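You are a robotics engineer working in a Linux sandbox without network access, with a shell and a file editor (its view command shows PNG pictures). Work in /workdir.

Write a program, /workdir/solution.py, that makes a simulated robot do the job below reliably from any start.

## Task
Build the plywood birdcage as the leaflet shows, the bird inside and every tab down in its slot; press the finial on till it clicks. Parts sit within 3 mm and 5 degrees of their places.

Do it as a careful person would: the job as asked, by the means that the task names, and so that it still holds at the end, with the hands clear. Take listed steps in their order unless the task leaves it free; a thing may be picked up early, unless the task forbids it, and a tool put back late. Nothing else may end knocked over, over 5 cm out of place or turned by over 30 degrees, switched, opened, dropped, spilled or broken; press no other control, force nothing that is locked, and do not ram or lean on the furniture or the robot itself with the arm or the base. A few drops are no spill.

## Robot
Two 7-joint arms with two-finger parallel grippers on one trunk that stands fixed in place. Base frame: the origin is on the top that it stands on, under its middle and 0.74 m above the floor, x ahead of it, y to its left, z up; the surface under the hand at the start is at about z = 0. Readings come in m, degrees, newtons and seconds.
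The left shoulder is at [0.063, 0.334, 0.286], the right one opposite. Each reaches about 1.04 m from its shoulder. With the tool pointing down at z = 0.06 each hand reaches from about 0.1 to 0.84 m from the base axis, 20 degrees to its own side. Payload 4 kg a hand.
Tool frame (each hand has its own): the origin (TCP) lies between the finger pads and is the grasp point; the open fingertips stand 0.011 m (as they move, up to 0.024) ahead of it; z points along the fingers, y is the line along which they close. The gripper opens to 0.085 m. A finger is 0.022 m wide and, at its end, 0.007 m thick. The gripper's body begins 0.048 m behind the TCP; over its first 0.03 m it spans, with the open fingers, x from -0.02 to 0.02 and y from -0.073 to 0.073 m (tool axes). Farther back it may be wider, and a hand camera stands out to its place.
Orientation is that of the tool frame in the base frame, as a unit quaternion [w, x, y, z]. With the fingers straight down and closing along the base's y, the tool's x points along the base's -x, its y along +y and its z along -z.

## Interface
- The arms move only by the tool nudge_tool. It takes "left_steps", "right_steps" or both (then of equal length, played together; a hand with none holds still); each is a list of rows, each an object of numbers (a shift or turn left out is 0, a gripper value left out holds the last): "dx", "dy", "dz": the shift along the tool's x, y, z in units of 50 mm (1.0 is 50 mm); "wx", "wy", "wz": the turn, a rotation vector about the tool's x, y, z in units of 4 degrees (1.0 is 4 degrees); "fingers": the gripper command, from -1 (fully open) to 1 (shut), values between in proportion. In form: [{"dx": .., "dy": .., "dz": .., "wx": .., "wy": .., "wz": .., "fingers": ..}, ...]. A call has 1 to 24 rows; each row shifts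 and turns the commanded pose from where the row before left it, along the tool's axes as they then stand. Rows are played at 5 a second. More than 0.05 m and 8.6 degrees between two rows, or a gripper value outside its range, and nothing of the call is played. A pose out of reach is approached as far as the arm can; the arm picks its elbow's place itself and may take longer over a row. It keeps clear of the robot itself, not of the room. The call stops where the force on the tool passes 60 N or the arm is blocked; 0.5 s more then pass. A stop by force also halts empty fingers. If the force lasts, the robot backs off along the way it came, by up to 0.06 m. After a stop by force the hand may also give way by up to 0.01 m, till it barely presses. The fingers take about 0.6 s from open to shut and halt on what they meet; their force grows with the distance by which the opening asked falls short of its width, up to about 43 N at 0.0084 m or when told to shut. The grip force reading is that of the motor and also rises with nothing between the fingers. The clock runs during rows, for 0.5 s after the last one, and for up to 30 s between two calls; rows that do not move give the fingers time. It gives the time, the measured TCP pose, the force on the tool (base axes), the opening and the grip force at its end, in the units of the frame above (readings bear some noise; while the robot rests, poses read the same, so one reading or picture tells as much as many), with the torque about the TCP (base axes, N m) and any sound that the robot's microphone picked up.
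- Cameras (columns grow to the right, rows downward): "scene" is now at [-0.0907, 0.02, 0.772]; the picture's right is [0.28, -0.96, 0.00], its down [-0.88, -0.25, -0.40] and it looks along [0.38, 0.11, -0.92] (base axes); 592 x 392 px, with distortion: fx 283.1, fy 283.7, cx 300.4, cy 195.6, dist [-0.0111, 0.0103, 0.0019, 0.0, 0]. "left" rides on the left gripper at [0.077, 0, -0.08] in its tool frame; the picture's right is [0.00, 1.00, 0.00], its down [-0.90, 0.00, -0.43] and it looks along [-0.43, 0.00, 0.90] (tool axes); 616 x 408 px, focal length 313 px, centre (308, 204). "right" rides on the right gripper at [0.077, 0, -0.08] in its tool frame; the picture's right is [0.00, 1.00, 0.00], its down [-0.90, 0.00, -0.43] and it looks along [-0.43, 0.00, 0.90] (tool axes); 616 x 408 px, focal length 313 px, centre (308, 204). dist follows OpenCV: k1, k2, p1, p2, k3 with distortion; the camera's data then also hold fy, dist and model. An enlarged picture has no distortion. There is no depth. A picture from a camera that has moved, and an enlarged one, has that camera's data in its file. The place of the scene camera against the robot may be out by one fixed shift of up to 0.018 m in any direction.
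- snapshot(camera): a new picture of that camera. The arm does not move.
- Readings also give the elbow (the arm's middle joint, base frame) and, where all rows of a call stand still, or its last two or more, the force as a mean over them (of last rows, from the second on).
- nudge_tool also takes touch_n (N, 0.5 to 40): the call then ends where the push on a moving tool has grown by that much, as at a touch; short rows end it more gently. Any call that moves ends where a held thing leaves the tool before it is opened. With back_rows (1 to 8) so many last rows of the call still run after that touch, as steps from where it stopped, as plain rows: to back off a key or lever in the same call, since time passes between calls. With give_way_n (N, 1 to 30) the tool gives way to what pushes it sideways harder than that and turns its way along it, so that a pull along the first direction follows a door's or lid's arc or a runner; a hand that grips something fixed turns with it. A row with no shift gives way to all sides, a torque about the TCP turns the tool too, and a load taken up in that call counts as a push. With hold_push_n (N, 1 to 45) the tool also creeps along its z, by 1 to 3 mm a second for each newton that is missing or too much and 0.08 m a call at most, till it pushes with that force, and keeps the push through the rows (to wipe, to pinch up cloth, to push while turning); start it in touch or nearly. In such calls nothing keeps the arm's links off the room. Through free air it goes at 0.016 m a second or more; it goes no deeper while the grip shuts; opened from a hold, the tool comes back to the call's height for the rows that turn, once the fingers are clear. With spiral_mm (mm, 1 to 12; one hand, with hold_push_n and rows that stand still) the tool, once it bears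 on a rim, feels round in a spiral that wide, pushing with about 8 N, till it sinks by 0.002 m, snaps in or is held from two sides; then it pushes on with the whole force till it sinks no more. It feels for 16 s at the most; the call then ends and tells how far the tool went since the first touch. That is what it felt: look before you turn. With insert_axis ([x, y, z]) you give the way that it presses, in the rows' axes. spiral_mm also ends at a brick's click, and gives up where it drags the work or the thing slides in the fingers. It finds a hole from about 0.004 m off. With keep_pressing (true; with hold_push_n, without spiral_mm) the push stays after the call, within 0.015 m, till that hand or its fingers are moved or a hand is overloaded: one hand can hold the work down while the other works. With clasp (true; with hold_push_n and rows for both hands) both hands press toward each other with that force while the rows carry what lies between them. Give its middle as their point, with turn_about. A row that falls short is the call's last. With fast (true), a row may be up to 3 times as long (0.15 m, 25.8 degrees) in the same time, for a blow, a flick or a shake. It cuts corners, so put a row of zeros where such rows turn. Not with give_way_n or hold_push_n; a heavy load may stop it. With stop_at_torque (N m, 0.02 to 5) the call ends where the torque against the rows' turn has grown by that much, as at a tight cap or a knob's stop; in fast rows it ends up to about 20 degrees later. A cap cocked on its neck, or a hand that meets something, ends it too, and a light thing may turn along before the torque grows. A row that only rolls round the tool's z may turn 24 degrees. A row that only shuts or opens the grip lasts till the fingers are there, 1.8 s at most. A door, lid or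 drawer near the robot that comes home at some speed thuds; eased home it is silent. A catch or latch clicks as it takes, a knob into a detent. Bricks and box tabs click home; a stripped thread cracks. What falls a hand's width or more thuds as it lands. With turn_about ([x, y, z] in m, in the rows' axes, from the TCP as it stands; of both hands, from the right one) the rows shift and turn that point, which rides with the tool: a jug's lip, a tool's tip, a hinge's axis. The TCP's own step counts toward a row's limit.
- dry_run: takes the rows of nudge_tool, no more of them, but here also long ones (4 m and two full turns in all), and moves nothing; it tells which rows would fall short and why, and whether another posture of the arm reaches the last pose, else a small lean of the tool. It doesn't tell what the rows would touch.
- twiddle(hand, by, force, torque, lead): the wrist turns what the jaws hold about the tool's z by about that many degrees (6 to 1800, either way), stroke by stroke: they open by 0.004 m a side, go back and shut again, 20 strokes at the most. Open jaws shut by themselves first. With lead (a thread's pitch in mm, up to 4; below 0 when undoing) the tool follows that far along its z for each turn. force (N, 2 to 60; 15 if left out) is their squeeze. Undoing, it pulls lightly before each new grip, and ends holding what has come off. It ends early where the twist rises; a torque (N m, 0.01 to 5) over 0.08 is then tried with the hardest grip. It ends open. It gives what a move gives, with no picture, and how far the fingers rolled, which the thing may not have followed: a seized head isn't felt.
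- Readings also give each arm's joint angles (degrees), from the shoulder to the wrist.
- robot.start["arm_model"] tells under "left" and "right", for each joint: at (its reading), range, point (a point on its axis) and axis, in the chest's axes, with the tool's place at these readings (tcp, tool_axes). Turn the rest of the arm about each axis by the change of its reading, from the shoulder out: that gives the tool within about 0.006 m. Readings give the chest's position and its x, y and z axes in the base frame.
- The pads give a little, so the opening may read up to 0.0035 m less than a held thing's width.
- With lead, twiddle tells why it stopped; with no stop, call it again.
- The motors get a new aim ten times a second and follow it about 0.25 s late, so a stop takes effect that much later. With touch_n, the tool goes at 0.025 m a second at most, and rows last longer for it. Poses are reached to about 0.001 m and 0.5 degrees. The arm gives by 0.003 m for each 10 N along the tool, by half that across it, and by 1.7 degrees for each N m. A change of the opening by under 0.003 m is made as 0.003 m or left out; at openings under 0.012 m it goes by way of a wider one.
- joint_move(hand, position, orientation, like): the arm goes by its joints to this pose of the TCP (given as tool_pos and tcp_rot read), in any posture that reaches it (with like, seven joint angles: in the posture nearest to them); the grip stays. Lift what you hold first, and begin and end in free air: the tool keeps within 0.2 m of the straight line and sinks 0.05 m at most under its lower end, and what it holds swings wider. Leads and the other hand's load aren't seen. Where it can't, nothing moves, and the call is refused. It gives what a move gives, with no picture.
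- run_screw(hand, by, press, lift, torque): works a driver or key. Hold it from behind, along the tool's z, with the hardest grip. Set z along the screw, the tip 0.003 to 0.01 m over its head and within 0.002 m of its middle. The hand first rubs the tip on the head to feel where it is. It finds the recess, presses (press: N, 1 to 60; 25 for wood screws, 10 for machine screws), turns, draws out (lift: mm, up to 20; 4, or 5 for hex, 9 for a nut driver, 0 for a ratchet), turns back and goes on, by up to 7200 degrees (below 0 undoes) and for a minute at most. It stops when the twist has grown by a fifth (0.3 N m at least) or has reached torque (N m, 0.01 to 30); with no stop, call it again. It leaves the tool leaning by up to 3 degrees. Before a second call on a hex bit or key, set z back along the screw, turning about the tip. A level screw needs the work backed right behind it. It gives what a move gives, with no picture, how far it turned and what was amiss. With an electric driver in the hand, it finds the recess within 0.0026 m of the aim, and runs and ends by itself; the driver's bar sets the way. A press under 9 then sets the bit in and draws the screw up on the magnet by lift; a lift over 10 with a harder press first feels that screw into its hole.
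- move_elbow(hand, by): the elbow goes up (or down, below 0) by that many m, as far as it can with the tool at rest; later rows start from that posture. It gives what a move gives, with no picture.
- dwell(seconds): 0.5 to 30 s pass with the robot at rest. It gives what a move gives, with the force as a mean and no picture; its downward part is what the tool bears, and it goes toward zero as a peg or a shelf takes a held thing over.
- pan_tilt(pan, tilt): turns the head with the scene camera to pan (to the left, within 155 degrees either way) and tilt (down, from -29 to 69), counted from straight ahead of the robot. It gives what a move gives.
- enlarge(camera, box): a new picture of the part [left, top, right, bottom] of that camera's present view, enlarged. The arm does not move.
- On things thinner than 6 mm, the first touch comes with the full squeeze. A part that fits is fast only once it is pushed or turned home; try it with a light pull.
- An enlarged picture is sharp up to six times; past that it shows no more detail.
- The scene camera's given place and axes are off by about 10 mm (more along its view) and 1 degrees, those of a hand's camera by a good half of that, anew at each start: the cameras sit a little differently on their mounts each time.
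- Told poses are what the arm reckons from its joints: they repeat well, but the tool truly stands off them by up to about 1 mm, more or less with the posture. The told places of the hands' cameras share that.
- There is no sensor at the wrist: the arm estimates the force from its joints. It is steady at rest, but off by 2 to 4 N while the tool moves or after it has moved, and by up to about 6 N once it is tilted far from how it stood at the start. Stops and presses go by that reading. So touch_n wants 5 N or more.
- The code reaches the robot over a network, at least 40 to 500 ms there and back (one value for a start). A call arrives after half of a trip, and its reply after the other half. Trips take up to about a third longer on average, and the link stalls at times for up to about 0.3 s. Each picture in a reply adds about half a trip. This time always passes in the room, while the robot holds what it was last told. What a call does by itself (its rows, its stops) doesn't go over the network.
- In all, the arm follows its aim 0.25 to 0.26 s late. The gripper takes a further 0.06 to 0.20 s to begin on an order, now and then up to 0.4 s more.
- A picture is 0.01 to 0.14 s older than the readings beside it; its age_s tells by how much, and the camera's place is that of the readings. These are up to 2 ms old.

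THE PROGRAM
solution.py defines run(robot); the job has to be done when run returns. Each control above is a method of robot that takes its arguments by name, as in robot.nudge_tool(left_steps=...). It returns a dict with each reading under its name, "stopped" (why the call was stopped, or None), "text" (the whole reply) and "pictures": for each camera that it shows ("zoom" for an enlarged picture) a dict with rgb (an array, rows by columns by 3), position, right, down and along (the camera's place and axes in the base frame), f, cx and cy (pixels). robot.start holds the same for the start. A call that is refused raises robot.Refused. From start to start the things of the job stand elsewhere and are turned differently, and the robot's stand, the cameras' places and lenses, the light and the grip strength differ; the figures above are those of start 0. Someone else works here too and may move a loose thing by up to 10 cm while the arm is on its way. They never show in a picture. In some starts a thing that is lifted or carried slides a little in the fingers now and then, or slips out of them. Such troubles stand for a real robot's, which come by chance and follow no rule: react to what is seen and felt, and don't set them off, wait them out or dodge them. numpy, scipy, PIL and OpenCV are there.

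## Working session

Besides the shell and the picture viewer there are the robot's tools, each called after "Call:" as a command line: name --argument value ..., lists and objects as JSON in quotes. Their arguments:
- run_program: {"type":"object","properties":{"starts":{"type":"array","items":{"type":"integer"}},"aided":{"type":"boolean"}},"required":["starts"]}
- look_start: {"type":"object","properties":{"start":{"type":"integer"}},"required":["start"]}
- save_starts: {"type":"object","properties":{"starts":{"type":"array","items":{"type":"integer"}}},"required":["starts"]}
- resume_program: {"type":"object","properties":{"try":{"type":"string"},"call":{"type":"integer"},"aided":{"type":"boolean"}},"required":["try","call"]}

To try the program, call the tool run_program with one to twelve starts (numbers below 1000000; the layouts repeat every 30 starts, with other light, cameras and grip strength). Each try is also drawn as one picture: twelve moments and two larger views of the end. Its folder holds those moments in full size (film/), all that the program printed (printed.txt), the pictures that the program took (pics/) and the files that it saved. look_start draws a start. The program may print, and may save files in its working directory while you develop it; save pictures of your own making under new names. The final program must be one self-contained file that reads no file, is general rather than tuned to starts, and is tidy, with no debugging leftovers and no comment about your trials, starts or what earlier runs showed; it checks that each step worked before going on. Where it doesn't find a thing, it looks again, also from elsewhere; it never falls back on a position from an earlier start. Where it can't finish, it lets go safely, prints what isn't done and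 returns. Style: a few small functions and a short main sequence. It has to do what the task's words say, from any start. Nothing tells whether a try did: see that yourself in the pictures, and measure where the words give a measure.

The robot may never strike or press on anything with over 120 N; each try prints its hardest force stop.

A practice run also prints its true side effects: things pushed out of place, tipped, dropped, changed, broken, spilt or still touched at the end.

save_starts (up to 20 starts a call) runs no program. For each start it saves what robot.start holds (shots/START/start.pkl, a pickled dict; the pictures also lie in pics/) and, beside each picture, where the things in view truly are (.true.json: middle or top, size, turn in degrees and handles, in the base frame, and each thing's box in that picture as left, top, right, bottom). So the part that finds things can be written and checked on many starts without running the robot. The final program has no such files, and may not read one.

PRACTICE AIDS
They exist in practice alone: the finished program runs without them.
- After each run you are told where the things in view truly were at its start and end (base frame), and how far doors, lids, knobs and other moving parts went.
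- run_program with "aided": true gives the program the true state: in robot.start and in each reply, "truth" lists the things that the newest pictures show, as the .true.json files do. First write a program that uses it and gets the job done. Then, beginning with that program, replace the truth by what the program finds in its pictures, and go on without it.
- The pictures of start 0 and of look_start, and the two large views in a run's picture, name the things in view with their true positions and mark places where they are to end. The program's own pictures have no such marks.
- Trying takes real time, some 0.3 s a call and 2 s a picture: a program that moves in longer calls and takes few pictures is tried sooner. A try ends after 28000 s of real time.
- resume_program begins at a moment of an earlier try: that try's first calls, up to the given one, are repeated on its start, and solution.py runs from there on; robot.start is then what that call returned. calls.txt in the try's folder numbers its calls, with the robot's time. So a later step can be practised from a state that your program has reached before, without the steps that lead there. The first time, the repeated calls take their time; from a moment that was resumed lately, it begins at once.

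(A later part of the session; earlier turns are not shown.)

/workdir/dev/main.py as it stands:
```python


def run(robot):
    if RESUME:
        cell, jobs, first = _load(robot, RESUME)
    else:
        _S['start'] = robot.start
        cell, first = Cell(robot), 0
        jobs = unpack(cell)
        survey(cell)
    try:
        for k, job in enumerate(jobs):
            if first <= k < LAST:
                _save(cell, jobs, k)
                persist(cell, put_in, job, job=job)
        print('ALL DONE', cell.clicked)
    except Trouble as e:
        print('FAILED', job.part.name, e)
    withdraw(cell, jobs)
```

```bash
cd /workdir && wc dev/s1.py dev/s2.py dev/s3.py dev/hook.py dev/main.py && cat dev/s1.py
```

```text
  423  2806 20664 dev/s1.py
  197  1125  9817 dev/s2.py
  686  4352 33468 dev/s3.py
  105   956  7469 dev/hook.py
   19    54   515 dev/main.py
 1430  9293 71933 total
"""Builds the plywood birdcage: bird, door, three sides, roof frame, two arches and the finial.

Every part has a small 3-D model.  The cameras find a part by matching the model's edges to a
picture; a hand looks again just before each grip and each insertion, and after letting go.
Poses are 4x4 matrices in the base frame; lengths are in metres unless marked as millimetres.
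"""
from dataclasses import dataclass, field, replace
from functools import cached_property, lru_cache
from itertools import product

import cv2
import numpy as np
from scipy.interpolate import RegularGridInterpolator
from scipy.ndimage import distance_transform_edt, gaussian_filter1d
from scipy.optimize import least_squares
from scipy.spatial import cKDTree
from scipy.spatial.transform import Rotation

MM, DEG = 1e-3, np.pi / 180
inv, norm = np.linalg.inv, np.linalg.norm


class Trouble(Exception):
    """A step did not work."""


# ---------------------------------------------------------------- poses

def motion(v):
    """The pose for a shift v[:3] and a rotation vector v[3:]; v may be a stack of such."""
    v = np.asarray(v, float)
    T = np.zeros(v.shape[:-1] + (4, 4))
    T[..., :3, :3] = Rotation.from_rotvec(v[..., 3:]).as_matrix()
    T[..., :3, 3], T[..., 3, 3] = v[..., :3], 1
    return T


def amount(T):
    """The shift and rotation vector of a pose."""
    return np.r_[T[:3, 3], Rotation.from_matrix(T[:3, :3]).as_rotvec()]


def shift(x=0.0, y=0.0, z=0.0):
    return motion([x, y, z, 0, 0, 0])


def turn(x=0.0, y=0.0, z=0.0):
    """A rotation, in degrees."""
    return motion([0, 0, 0, x * DEG, y * DEG, z * DEG])


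def spread(x=0.0, y=0.0, z=0.0, rx=0.0, ry=0.0, rz=0.0):
    """Six amounts of motion, given in millimetres and degrees."""
    return np.array([x * MM, y * MM, z * MM, rx * DEG, ry * DEG, rz * DEG])


def apply(T, points):
    return points @ T[:3, :3].T + T[:3, 3]


def unit(v):
    return v / (norm(v, axis=-1, keepdims=True) + 1e-12)


def heading(v):
    return np.arctan2(v[1], v[0]) / DEG


def level(T):
    """The pose on the table under T, with the same heading."""
    return shift(*T[:2, 3]) @ turn(z=heading(T[:, 0]))


DOWN = turn(y=180)      # fingers straight down, closing along y
UPRIGHT = turn(x=90)    # stands a drawing in the xy plane up in the xz plane


# ---------------------------------------------------------------- models of the parts (millimetres)

TABLE, DARK, PALE, PLY = (205, 203, 198), (130, 90, 70), (175, 130, 82), (185, 150, 95)
BURNT, HOLE, TEAL, YELLOW, BLACK = (100, 68, 44), (35, 27, 22), (38, 120, 115), (205, 155, 25), (45, 45, 45)


def box(w, h, x=0.0, y=0.0):
    return np.array([(-w, -h), (w, -h), (w, h), (-w, h)]) / 2 + (x, y)


def arc(a, b, start, end, n, x=0.0, y=0.0):
    t = np.linspace(start, end, n) * DEG
    return np.c_[x + a * np.cos(t), y + b * np.sin(t)]


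def disc(r, x=0.0, y=0.0):
    return arc(r, r, 0, 330, 12, x, y)


def mirrored(*pieces):
    """A whole outline from its right half, which is drawn from the bottom up."""
    half = np.vstack(pieces)
    return np.vstack([half, half[::-1] * (-1, 1)])


def fourfold(*loops):
    return [loop @ turn(z=a)[:2, :2].T for a in (0, 90, 180, 270) for loop in loops]


def plate(outline, holes, low, high, colour, rim, inside=None, frame=np.eye(4)):
    """The faces of a cut sheet, each as (loops, colour). Outlines run anticlockwise."""
    def lift(loop, z):
        return apply(frame, np.c_[loop, np.full(len(loop), z)] * MM)
    loops = [np.asarray(outline, float)] + [hole[::-1] for hole in holes]
    faces = [([lift(loop, high) for loop in loops], colour), ([lift(loop[::-1], low) for loop in loops], colour)]
    for k, loop in enumerate(loops):
        a, b = lift(loop, low), lift(loop, high)
        faces += [([np.array([a[i - 1], a[i], b[i], b[i - 1]])], inside if k and inside else rim)
                  for i in range(len(loop))]
    return faces


def lathe(profile, colour):
    """The faces of a turned part, from (radius, height) pairs that run from the bottom up."""
    rings = [np.c_[arc(r, r, 0, 345, 24), np.full(24, z)] * MM for r, z in profile]
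    faces = [([rings[0][::-1]], colour), ([rings[-1]], colour)]
    return faces + [([np.array([a[i - 1], a[i], b[i], b[i - 1]])], colour)
                    for a, b in zip(rings, rings[1:]) for i in range(24)]


class Shape:
    """Faces to draw, and points along their edges to look for in a picture."""

    def __init__(self, faces, spacing=2 * MM):
        self.loops = [loops for loops, _ in faces]
        self.colour = np.array([colour for _, colour in faces], float)
        self.corner = np.array([loops[0][0] for loops in self.loops])
        self.normal = unit(np.array([np.cross(loops[0], np.roll(loops[0], -1, 0)).sum(0) * 1e6
                                     for loops in self.loops]))
        edges = {}
        for face, loops in enumerate(self.loops):
            for loop in loops:
                for a, b in zip(loop, np.roll(loop, -1, 0)):
                    edges.setdefault(frozenset(map(tuple, np.round([a, b], 6))), [a, b]).append(face)
        rows = []
        for a, b, *sides in edges.values():
            n = int(norm(b - a) / spacing) + 1
            rows += [[*(a + (b - a) * (i + 0.5) / n), *unit(b - a), sides[0], sides[-1]] for i in range(n)]
        rows = np.array(rows)
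        self.point, self.along, self.sides = rows[:, :3], rows[:, 3:6], rows[:, 6:].astype(int)
        self.low, self.high = self.point.min(0), self.point.max(0)
        self.tree = cKDTree(self.point)


def wall_shape(colour, lower_windows):
    outline = mirrored([(20.5, -13), (22, -11.5), (22, 0), (39, 0), (39, 90), (27, 90), (27, 95.8),
                        (25.8, 97), (14.2, 97), (13, 95.8), (13, 90)])
    holes = [np.vstack([[(x - 5, 62), (x + 5, 62)], arc(5, 5, 0, 180, 5, x, 79)]) for x in range(-28, 29, 14)]
    holes += [box(10, 48, x, 32) for x in lower_windows]
    return Shape(plate(outline, holes, -2, 2, colour, BURNT, frame=UPRIGHT))


def arch_shape(colour, under, crown):
    foot = [(35.5, 0), (35.5, -3.8), (36.7, -5), (46.3, -5), (47.5, -3.8), (47.5, 0)]
    outline = mirrored(under, arc(33, 28, 80, 0, 11), foot, arc(50, 48, 0, 82, 14), crown)
    holes = [disc(2.25, side * x, z) for side in (-1, 1) for x, z in ((19.4, 33.8), (31.7, 24.7), (39.4, 11.9))]
    return Shape(plate(outline, holes, -2, 2, colour, BURNT, frame=UPRIGHT))


@lru_cache
def gripper_shape(gap):
    """A generous outline of the two fingers; it hides whatever lies behind them."""
    g, tip = gap / 2 / MM, fingertip(gap) / MM
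    pad = [(g, tip - 38), (g + 7.5, tip - 38), (g + 7.5, tip), (g, tip)]
    link = [(g + 1, -50), (72, -50), (g + 32, tip - 52), (g + 15, tip - 30), (g + 13, tip - 5), (g + 1, tip - 5)]
    frames = [turn(z=a) @ UPRIGHT for a in (90, -90)]
    return Shape([face for frame in frames for outline, half in ((pad, 11.5), (link, 10))
                  for face in plate(outline, [], -half, half, BLACK, BLACK, frame=frame)], spacing=1)


def fingertip(gap):
    """How far the fingertips stand ahead of the TCP at this opening."""
    return -0.0329 + np.sqrt(0.0571 ** 2 - (gap / 2 - 0.0051) ** 2)


BIRD_OUTLINE = [(-1, 34.5), (5, 35), (10, 37.3), (13, 40.5), (14, 44), (14, 47.7), (17, 51.4), (22.7, 53.3), (17, 55.3),
                (14.5, 58.7), (10.5, 60), (6.5, 58.8), (4, 56), (3.2, 53.3), (-3, 53.3), (-9.5, 51.5), (-25, 56),
                (-22, 48), (-14.5, 41.5), (-11, 37.8), (-6, 35.2)]
FINIAL_PROFILE = [(7, 0), (9, 1.5), (9, 10.8), (3.5, 15.4), (6.5, 19.3), (6.4, 22.2), (1.9, 27.8)]
SHAPES = {
    "plinth": Shape(plate(box(116, 116), fourfold(box(45, 4.6, 0, 42)) + [disc(3.5)], 0, 18, DARK, BURNT, HOLE)
                    + plate(box(110, 110), [], 1, 4, HOLE, HOLE)),
    "stand": Shape(plate(box(100, 230), [], 0, 18, PALE, PALE), 3 * MM),
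    "board": Shape(plate(box(130, 285), [], 0, 14, PALE, PALE), 3 * MM),
    "door": wall_shape(TEAL, (-28, 28)),
    "side": wall_shape(PLY, range(-28, 29, 14)),
    "roof frame": Shape(plate(box(108, 108), [box(52, 52)] + fourfold(box(15.2, 5, -20, 42), box(15.2, 5, 20, 42),
                                                                      box(4.6, 13, 0, 41.5)), 0, 6, DARK, BURNT, HOLE)),
    "slotted arch": arch_shape(TEAL, [(1, 28)], [(3.5, 47.9), (2.3, 46), (2.3, 38)]),
    "spiked arch": arch_shape(PLY, [(2.3, 38), (2.3, 30), (3.6, 27.8)], [(2, 48), (2, 56), (1, 57)]),
    "bird": Shape(plate(BIRD_OUTLINE, [], -3, 3, YELLOW, BURNT, frame=UPRIGHT)
                  + lathe([(3, -9), (3, -0.1), (6, 0), (6, 20), (2.9, 26), (2.9, 34)], PLY)),
    "finial": Shape(lathe(FINIAL_PROFILE, YELLOW), 1 * MM),
}


class Thing:
    """A part as the program believes it to be: a shape, and its place on whatever carries it."""

    def __init__(self, name, base=None, local=np.eye(4), shape=None):
        self.name, self.base, self.local, self.shape = name, base, local, shape or SHAPES[name]

    @property
    def pose(self):
        return self.base.pose @ self.local if self.base else self.local

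    @pose.setter
    def pose(self, T):
        self.local = inv(self.base.pose) @ T if self.base else T

    def put(self, base, pose):
        self.base = base
        self.pose = pose

    @property
    def root(self):
        return self.base.root if self.base else self

    def extent(self, margin):
        """The corners of a box around it."""
        return apply(self.pose, np.array(list(product(*zip(self.shape.low - margin, self.shape.high + margin)))))

    def rides_on(self, other):
        return self is other or (self.base is not None and self.base.rides_on(other))


# ---------------------------------------------------------------- seeing

class Picture:
    """One picture without distortion, and the pose of the camera that took it."""

    def __init__(self, data):
        self.rgb = data["rgb"].astype(np.float32)
        self.grey = np.median(self.rgb, (0, 1))
        self.f, self.centre = data["f"], np.array([data["cx"], data["cy"]])
        self.pose = camera_pose(data)

    def pixels(self, seen):
        """Pixels of points that are given in the camera's frame."""
        return self.centre + self.f * seen[..., :2] / np.maximum(seen[..., 2:], 1e-3)

    def on_plane(self, pixels, z):
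        """Where the rays through these pixels meet the level z."""
        rays = np.c_[(pixels - self.centre) / self.f, np.ones(len(pixels))] @ self.pose[:3, :3].T
        return self.pose[:3, 3] + rays * ((z - self.pose[2, 3]) / rays[:, 2:])

    def tint(self, first, second):
        """By how much one colour channel outweighs another, taking the table as grey."""
        rgb = cv2.GaussianBlur(self.rgb, (0, 0), 0.7) / self.grey + 0.03
        return (rgb[..., first] - rgb[..., second]) / (rgb[..., first] + rgb[..., second])

    @cached_property
    def yellow(self):
        """How much of each pixel something yellow covers, in light or shade: 0 to 1."""
        r, g, b = cv2.split(cv2.GaussianBlur(self.rgb, (0, 0), 0.7) / self.grey)
        chroma, around = g - b - np.abs(r - g), np.ones((5, 5))
        near = cv2.dilate((self.tint(1, 2) - np.abs(self.tint(0, 1)) > 0.16).astype(np.uint8), around)
        return near * np.clip(1.6 * chroma / np.maximum(cv2.dilate(chroma, around), 0.05) - 0.3, 0, 1).astype(np.float32)

    def showing(self, thing):
        """The image in which to look for a thing. The finial is round and shaded all over: only its outline tells."""
        return self.yellow[..., None] * np.float32(YELLOW) if thing.name == "finial" else self.rgb


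def camera_pose(data):
    T = shift(*data["position"])
    T[:3, :3] = Rotation.from_matrix(np.c_[data["right"], data["down"], data["along"]]).as_matrix()
    return T


def sample(image, pixels, how=cv2.INTER_LINEAR):
    """Values of an image at an (m, n, 2) array of pixels."""
    return cv2.remap(image, pixels.astype(np.float32), None, how, borderMode=cv2.BORDER_REPLICATE)


def render(pic, things):
    """Flat colour, inverse depth and face number of each pixel, as the picture should show them."""
    h, w = pic.rgb.shape[:2]
    near, number = np.zeros((h, w), np.float32), np.zeros((h, w), np.float32)
    colours, firsts = [TABLE], []
    u, v = (np.arange(w) - pic.centre[0]) / pic.f, (np.arange(h) - pic.centre[1]) / pic.f
    for thing in things:
        shape, T = thing.shape, inv(pic.pose) @ thing.pose
        normal = shape.normal @ T[:3, :3].T
        offset = (normal * apply(T, shape.corner)).sum(1)
        firsts.append(len(colours))
        colours += list(shape.colour * (0.62 + 0.38 * np.clip(shape.normal @ thing.pose[2, :3], -0.3, 1))[:, None])
        for face in np.flatnonzero(offset < -1e-5):
            loops = [pic.pixels(apply(T, loop)).clip(-3e4, 3e4) for loop in shape.loops[face]]
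            x0, y0 = np.maximum(loops[0].min(0), 0).astype(int)
            x1, y1 = np.minimum(loops[0].max(0) + 2, (w, h)).astype(int)
            if x1 > x0 and y1 > y0:
                mask = np.zeros((y1 - y0, x1 - x0), np.uint8)
                cv2.fillPoly(mask, [np.round((loop - (x0, y0)) * 16).astype(np.int32) for loop in loops], 1, shift=4)
                a, b, c = normal[face] / offset[face]
                depths = apply(T, shape.loops[face][0])[:, 2]
                here = np.minimum(a * u[x0:x1] + b * v[y0:y1, None] + c, 1 / max(depths.min(), 1e-3))
                front = (mask > 0) & (here > near[y0:y1, x0:x1])
                near[y0:y1, x0:x1][front] = here[front]
                number[y0:y1, x0:x1][front] = firsts[-1] + face
    return np.array(colours, np.float32)[number.astype(int)], near, number, firsts


def visible_edges(pic, things, wanted, gap=2.0):
    """Edge points of the wanted things that should show: base frame points, directions along the
    edge, and the step in colour between `gap` pixels on one side and on the other."""
    colour, near, number, firsts = render(pic, things)
    if wanted[0].name == "finial":
        colour = (np.searchsorted(firsts, number, "right") == things.index(wanted[0]) + 1)[..., None] * np.float32(YELLOW)
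    colour = cv2.GaussianBlur(colour, (0, 0), gap / 3)
    found = [np.zeros((0, 9))]
    for thing in wanted:
        shape, T = thing.shape, inv(pic.pose) @ thing.pose
        seen, normals = apply(T, shape.point), shape.normal[shape.sides] @ T[:3, :3].T
        facing = ((normals * seen[:, None]).sum(2) < 0).sum(1)
        crease = (normals[:, 0] * normals[:, 1]).sum(1) < 0.7
        at, across = edge_pixels(pic, seen, shape.along @ T[:3, :3].T)
        keep = ((facing == 1) | (facing == 2) & crease) & (seen[:, 2] > 0.02)
        if not keep.any():
            continue
        keep &= (at > 5).all(1) & (at < np.array(pic.rgb.shape[1::-1]) - 6).all(1)
        sides = np.array([-1, 1])[:, None, None] * across
        own = sample(number, at + 1.5 * sides, cv2.INTER_NEAREST)[..., None] == shape.sides + firsts[things.index(thing)]
        free = sample(near, at + 1.5 * sides, cv2.INTER_NEAREST) * (seen[:, 2] - 3 * MM) < 1
        step = np.diff(sample(colour, at + gap * sides), axis=0)[0]
        keep &= (own.any(2) | free).all(0) & (norm(step, axis=1) > 25)
        found.append(np.c_[apply(thing.pose, shape.point), shape.along @ thing.pose[:3, :3].T, step][keep])
    return np.split(np.vstack(found), 3, axis=1)


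def edge_pixels(pic, seen, along):
    """Pixels of edge points given in the camera's frame, and the direction across the edge there."""
    at = pic.pixels(seen)
    tangent = unit(pic.pixels(seen + 1e-4 * along) - at)
    return at, np.c_[-tangent[:, 1], tangent[:, 0]]


def leverage(pic, T, points, across):
    """Pixels that edge points move across their edge for each of the six motions of their frame T (seen from the camera)."""
    seen = apply(T, points)
    pull = np.c_[across, -(across * seen[:, :2]).sum(1) / seen[:, 2]] * pic.f / seen[:, 2:] @ T[:3, :3]
    return np.c_[pull, np.cross(points, pull)]


def scan(pic, things, thing, span, tolerance, frame=None, wanted=None):
    """Tries a grid of motions of the thing, up to `span` in `frame`, and moves it to the one that
    suits the picture best. Returns how well that suits, at most 1."""
    frame = thing.pose if frame is None else frame
    T, gap = inv(pic.pose) @ frame, max(1.5, tolerance * pic.f / (inv(pic.pose) @ thing.pose)[2, 3])
    points, along, step = visible_edges(pic, things, wanted or [t for t in things if t.rides_on(thing)], gap)
    seen = apply(inv(pic.pose), points)
    across = edge_pixels(pic, seen, along @ pic.pose[:3, :3])[1]
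    sweep = np.abs(leverage(pic, T, apply(inv(T), seen), across)) @ span
    telling = np.flatnonzero(sweep > 0.25 * sweep.max(initial=4 * gap))
    if len(telling) < 5:
        return 0.0
    chosen = np.random.default_rng(0).permutation(telling)[:250]
    seen, step, across = seen[chosen], step[chosen], np.c_[across[chosen], 0 * chosen] * gap * seen[chosen, 2:] / pic.f
    probes = apply(inv(T), np.vstack([seen - across, seen + across]))
    pitch = np.repeat([tolerance, tolerance / np.percentile(norm(probes, axis=1), 80)], 3)
    axes = [np.linspace(-s, s, 2 * int(np.ceil(s / p)) + 1) for s, p in zip(span, pitch)]
    grid = np.stack(np.meshgrid(*axes), -1).reshape(-1, 6)
    image, size = cv2.GaussianBlur(pic.showing(thing), (0, 0), gap / 3), norm(step, axis=1)
    probes, scores = np.c_[probes, np.ones(len(probes))].T.astype(np.float32), []
    for part in np.array_split(grid, len(grid) // 2000 + 1):
        moved = ((T @ motion(part))[:, :3].astype(np.float32) @ probes).transpose(0, 2, 1)
        a, b = np.split(sample(image, pic.pixels(moved)), 2, axis=1)
        match = np.einsum("hnc,nc->hn", b - a, (step / size[:, None] ** 2).astype(np.float32))
        scores.append(np.clip(match / 0.6, -0.5, 1) @ np.minimum(size, 80) / np.minimum(size, 80).sum())
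    scores = np.concatenate(scores)
    best = (scores - 0.08 * norm(grid / np.maximum(span, 1e-9), axis=1)).argmax()
    thing.pose = frame @ motion(grid[best]) @ inv(frame) @ thing.pose
    return scores[best]


def find_edges(image, at, across, step, reach):
    """Offsets, along `across`, of the image's edges that match the expected colour steps; NaN for none."""
    s = np.arange(-reach - 3, reach + 3.1, 0.5)
    line = at[:, None] + across[:, None] * s[:, None]
    beside = np.c_[across[:, 1], -across[:, 0]][:, None]
    profile = np.einsum("nsc,nc->ns", sum(sample(image, line + k * beside) for k in (-1.5, 0, 1.5)) / 3, unit(step))
    slope = 2 * gaussian_filter1d(profile, 2.0, axis=1, order=1, mode="nearest")
    peak = (slope[:, 1:-1] >= slope[:, :-2]) & (slope[:, 1:-1] > slope[:, 2:]) & (np.abs(s[1:-1]) <= reach)
    merit = peak * np.minimum(slope[:, 1:-1], 0.3 * norm(step, axis=1)[:, None]) * (1 - 0.4 * (s[1:-1] / reach) ** 2)
    i, rows = merit.argmax(1) + 1, np.arange(len(at))
    a, b, c = slope[rows, i - 1], slope[rows, i], slope[rows, i + 1]
    offset = s[i] + 0.25 * (a - c) / np.minimum(a - 2 * b + c, -1e-6)
    return np.where(merit.max(1) > np.maximum(1.5, 0.035 * norm(step, axis=1)), offset, np.nan)


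def fit(pic, things, thing, slack, reach=2 * MM, frame=None, wanted=None):
    """Moves the thing so that its edges lie on the picture's. `slack` is how far it may be expected
    to move in `frame`, `reach` how far off an edge may be. Returns the share of edges that were found."""
    frame = thing.pose if frame is None else frame
    wanted = wanted or [t for t in things if t.rides_on(thing)]
    held, x = inv(frame) @ thing.pose, np.zeros(6)
    widest = max(3.0, reach * pic.f / (inv(pic.pose) @ thing.pose)[2, 3])
    for k, radius in enumerate(np.geomspace(widest, 2.5, 6)):
        if k % 2 == 0:
            points, along, step = visible_edges(pic, things, wanted)
            if len(points) < 12:
                return 0.0
            back = inv(frame @ motion(x))
            points, along = apply(back, points), along @ back[:3, :3].T
        T = inv(pic.pose) @ frame @ motion(x)
        at, across = edge_pixels(pic, apply(T, points), along @ T[:3, :3].T)
        offset = find_edges(pic.showing(thing), at, across, step, radius)
        good = np.isfinite(offset)
        J, offset, dx = leverage(pic, T, points, across)[good], offset[good], np.zeros(6)
        prior = 1 / np.maximum(slack, 1e-7) ** 2
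        for scale in np.geomspace(radius, max(0.5, radius / 6), 5):
            weight = 1 / (1 + ((offset - J @ dx) / scale) ** 2)
            dx = np.linalg.solve(J.T * weight @ J + np.diag(prior), J.T * weight @ offset - prior * x)
        x = amount(motion(x) @ motion(dx))
        thing.pose = frame @ motion(x) @ held
    return (np.abs(offset - J @ dx) < 1.2).sum() / len(points)
```

```bash
cd /workdir && cat dev/s2.py
```

```text
# ---------------------------------------------------------------- moving

PARKED = np.array([-50, 0, 0, 100, 0, 80, 0]) * DEG     # joint angles: elbow up, hand out to the side
TRAVEL_HEIGHT = 0.26


def raised(T):
    """The pose above T at which a hand, and whatever it holds, is clear of everything on the table."""
    return shift(z=max(0, TRAVEL_HEIGHT + 0.05 * (1 + T[2, 2]) - T[2, 3])) @ T


def is_level(T):
    return T[..., 2, 2] > -0.5


class Arm:
    """The kinematics of one arm with its elbow up. The wrist is bent down, but up for a level hand."""

    def __init__(self, start, side):
        model, chest = start["arm_model"][side], shift(*start["chest position"])
        chest[:3, :3] = np.transpose(start["chest axes"])
        self.zero, self.limits = np.radians(model["at"]), np.radians(model["range"])
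        self.point, self.axis = apply(chest, np.array(model["point"])), unit(model["axis"] @ chest[:3, :3].T)
        self.tool = chest @ shift(*model["tcp"]) @ motion([0, 0, 0, *Rotation.from_matrix(model["tool_axes"]).inv().as_rotvec()])

    def forward(self, angles):
        """Tool poses and Jacobians for a stack of joint angles."""
        T, lines = np.tile(np.eye(4), (len(angles), 1, 1)), []
        for point, axis, angle in zip(self.point, self.axis, (angles - self.zero).T):
            lines.append((T[:, :3] @ np.r_[point, 1], T[:, :3, :3] @ axis))
            T = T @ shift(*point) @ motion(np.outer(angle, np.r_[0, 0, 0, axis])) @ shift(*-point)
        T = T @ self.tool
        return T, np.stack([np.c_[np.cross(axis, T[:, :3, 3] - point), 0.3 * axis] for point, axis in lines], 2)

    def solve(self, poses):
        """Joint angles for a stack of tool poses, and how far they stay from the joints' limits (below 0: out of reach)."""
        poses, angles = np.array(poses), np.tile([0.5, 0.4, 0, 1.6, 0, 1.1, 0], (len(poses), 1))
        for _ in range(45):
            T, J = self.forward(angles)
            J[:, :, 2] = 0
            twist = Rotation.from_matrix(poses[:, :3, :3] @ T[:, :3, :3].transpose(0, 2, 1)).as_rotvec()
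            error = np.c_[poses[:, :3, 3] - T[:, :3, 3], 0.3 * twist][..., None]
            step = (J.transpose(0, 2, 1) @ np.linalg.solve(J @ J.transpose(0, 2, 1) + 1e-4 * np.eye(6), error))[..., 0]
            angles += step / np.maximum(1, np.abs(step).max(1, keepdims=True) / 0.4)
            angles[:, [3, 5]] = np.maximum(angles[:, [3, 5]], 0.1)
        angles[is_level(poses), 4:] = angles[is_level(poses), 4:] * (1, -1, 1) + (np.pi, 0, np.pi)
        angles = (angles + np.pi) % (2 * np.pi) - np.pi
        margin = np.minimum(angles - self.limits[:, 0], self.limits[:, 1] - angles)
        margin[:, 3] = np.minimum(margin[:, 3], (angles[:, 3] - 15 * DEG) / 2)
        return angles, np.where(norm(error, axis=(1, 2)) < 1 * MM, margin.min(1), -1)


class Hand:
    """One arm with its gripper and camera."""

    def __init__(self, cell, side):
        self.cell, self.side, self.arm = cell, side, Arm(cell.reply, side)
        self.tool = Thing(side + " hand", shape=gripper_shape(0.085))
        self.update()
        self.lens = Picture(cell.reply["pictures"][side])
        self.mount = inv(self.pose) @ self.lens.pose

    def update(self):
        def reading(name):
            return self.cell.reply[f"{self.side}_{name}"]
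        self.pose = shift(*reading("tool_pos"))
        self.pose[:3, :3] = Rotation.from_quat(np.roll(reading("tcp_rot"), -1)).as_matrix()
        self.gap, self.angles = reading("finger_gap"), np.radians(reading("joint angles"))
        self.tool.pose, self.tool.shape = self.pose, gripper_shape(round(self.gap, 3))

    def play(self, rows, **options):
        """Plays rows of nudge_tool. Returns why they were stopped, or None."""
        for i in range(0, len(rows), 24):
            stopped = self.cell.call("nudge_tool", **{self.side + "_steps": rows[i:i + 24]}, **options)["stopped"]
            if stopped and "left the tool" in stopped:
                raise Trouble(f"a part slipped out of the {self.side} hand")
            if stopped:
                return stopped

    def move(self, *poses, step=0.045, **options):
        """Goes through the poses along straight lines. Returns why it was stopped, or None."""
        rows = []
        for here, there in zip((self.pose, *poses), poses):
            v = amount(inv(here) @ there)
            n = int(max(norm(v[:3]) / step, norm(v[3:]) / (8 * DEG))) + 1
            rows += [np.r_[v[:3] @ motion(v * i / n)[:3, :3] / 0.05, v[3:] / (4 * DEG)] / n for i in range(n)]
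        return self.play([dict(zip(("dx", "dy", "dz", "wx", "wy", "wz"), row.tolist())) for row in rows], **options)

    def off(self, pose):
        """How far the hand is from a pose; a turn counts as the way that it moves a point 0.1 m away."""
        return norm(amount(inv(self.pose) @ pose) * np.repeat([1, 0.1], 3))

    def go(self, *poses, within=2 * MM, **options):
        """Moves through free air and corrects the last pose till it is that near."""
        for _ in range(4):
            stopped = self.move(*poses, **options)
            if stopped:
                raise Trouble(f"the {self.side} hand was stopped ({stopped})")
            if self.off(poses[-1]) < within:
                return
            poses = poses[-1:]
        if self.off(poses[-1]) > within + 2 * MM:
            raise Trouble(f"the {self.side} hand fell short")

    def travel(self, goal, lift=True):
        """Rises and crosses the table to a pose, turning the wrist the way that its joints allow."""
        if self.off(goal) < 4 * MM:
            return
        if is_level(goal) and not is_level(self.pose):
            self.travel(goal @ turn(y=-90))
            return self.swing(self.arm.solve([goal])[0][0])
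        if is_level(self.pose) and not is_level(goal):
            self.go(raised(self.pose))
            self.swing(self.arm.solve([self.pose @ turn(y=-90)])[0][0])
        start, shoulder = raised(self.pose) if lift else self.pose, self.arm.point[1, :2]
        first, last = self.arm.solve([start, goal])[0]
        first += 2 * np.pi * np.round((self.angles - first) / (2 * np.pi))
        s = np.linspace(0, 1, 2 + int(max(np.abs(last - first).max() / (14 * DEG), self.off(goal) / 0.085)))[1:-1, None]
        path = self.arm.forward(first + s * (last - first))[0] if len(s) else []
        nearest = min(0.3, norm(start[:2, 3] - shoulder), norm(goal[:2, 3] - shoulder))
        for T, place in zip([] if is_level(goal) else path, start[:3, 3] + s * (goal - start)[:3, 3]):
            T[:3, 3] = *(shoulder + unit(place[:2] - shoulder) * max(nearest, norm(place[:2] - shoulder))), place[2]
        self.go(start, *path, goal, within=4 * MM)

    def swing(self, angles):
        """Goes by the joints to this posture."""
        T = self.arm.forward(angles[None])[0][0]
        self.cell.call("joint_move", hand=self.side, position=T[:3, 3].tolist(), like=np.degrees(angles).tolist(),
                       orientation=np.roll(Rotation.from_matrix(T[:3, :3]).as_quat(), 1).tolist())

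    def park(self):
        goal = self.arm.forward(PARKED[None])[0][0]
        if self.off(goal) > 0.02:
            self.travel(goal)
        if np.abs(self.angles - PARKED).max() > 15 * DEG:
            self.swing(PARKED)

    def fingers(self, gap):
        self.play([{"fingers": float(np.clip(1 - 2 * gap / 0.085, -1, 1))}])

    def look(self, points=None):
        """A picture from the hand's camera, enlarged so that it just holds these points."""
        return self.cell.picture(self.side, self.lens, self.pose @ self.mount, points)


class Cell:
    """The robot, and the things that it believes to be on the table."""

    def __init__(self, robot):
        self.robot, self.reply = robot, robot.start
        self.hands = [Hand(self, side) for side in ("left", "right")]
        self.things = [hand.tool for hand in self.hands]
        self.lens, self.correction = Picture(self.reply["pictures"]["scene"]), np.eye(4)
        self.working, self.clutter, self.clicked = self.hands[1], None, False

    def call(self, control, **arguments):
        try:
            self.reply = getattr(self.robot, control)(**arguments)
        except self.robot.Refused as refusal:
            raise Trouble(f"{control} was refused ({refusal})")
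        self.clicked |= any(sound in str(self.reply.get("heard")) for sound in ("snap", "click"))
        if control != "enlarge":
            for hand in self.hands:
                hand.update()
        return self.reply

    def use(self, hand):
        """Makes room for this hand."""
        self.working = hand
        for other in self.hands:
            if other is not hand:
                other.park()

    def add(self, name, base=None, local=np.eye(4)):
        self.things.append(Thing(name, base, local))
        return self.things[-1]

    def named(self, name):
        return next(thing for thing in self.things if thing.name == name)

    def picture(self, camera, lens, pose, points):
        size = np.array(lens.rgb.shape[1::-1])
        at = np.array([(0, 0), size]) if points is None else lens.pixels(apply(inv(pose), points)).clip(0, size)
        half = size * np.clip((np.ptp(at, axis=0) / size).max(), 1 / 6, 1) / 2
        middle = np.clip((at.min(0) + at.max(0)) / 2, half, size - half)
        corners = np.r_[middle - half, middle + half].round().astype(int).tolist()
        pic = Picture(self.call("enlarge", camera=camera, box=corners)["pictures"]["zoom"])
        pic.grey, pic.pose = lens.grey, pose
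        return pic

    def overview(self, points):
        """A picture from the scene camera, with both arms out of the way."""
        for hand in self.hands:
            hand.park()
        return self.picture("scene", self.lens, self.correction @ self.lens.pose, points)
```

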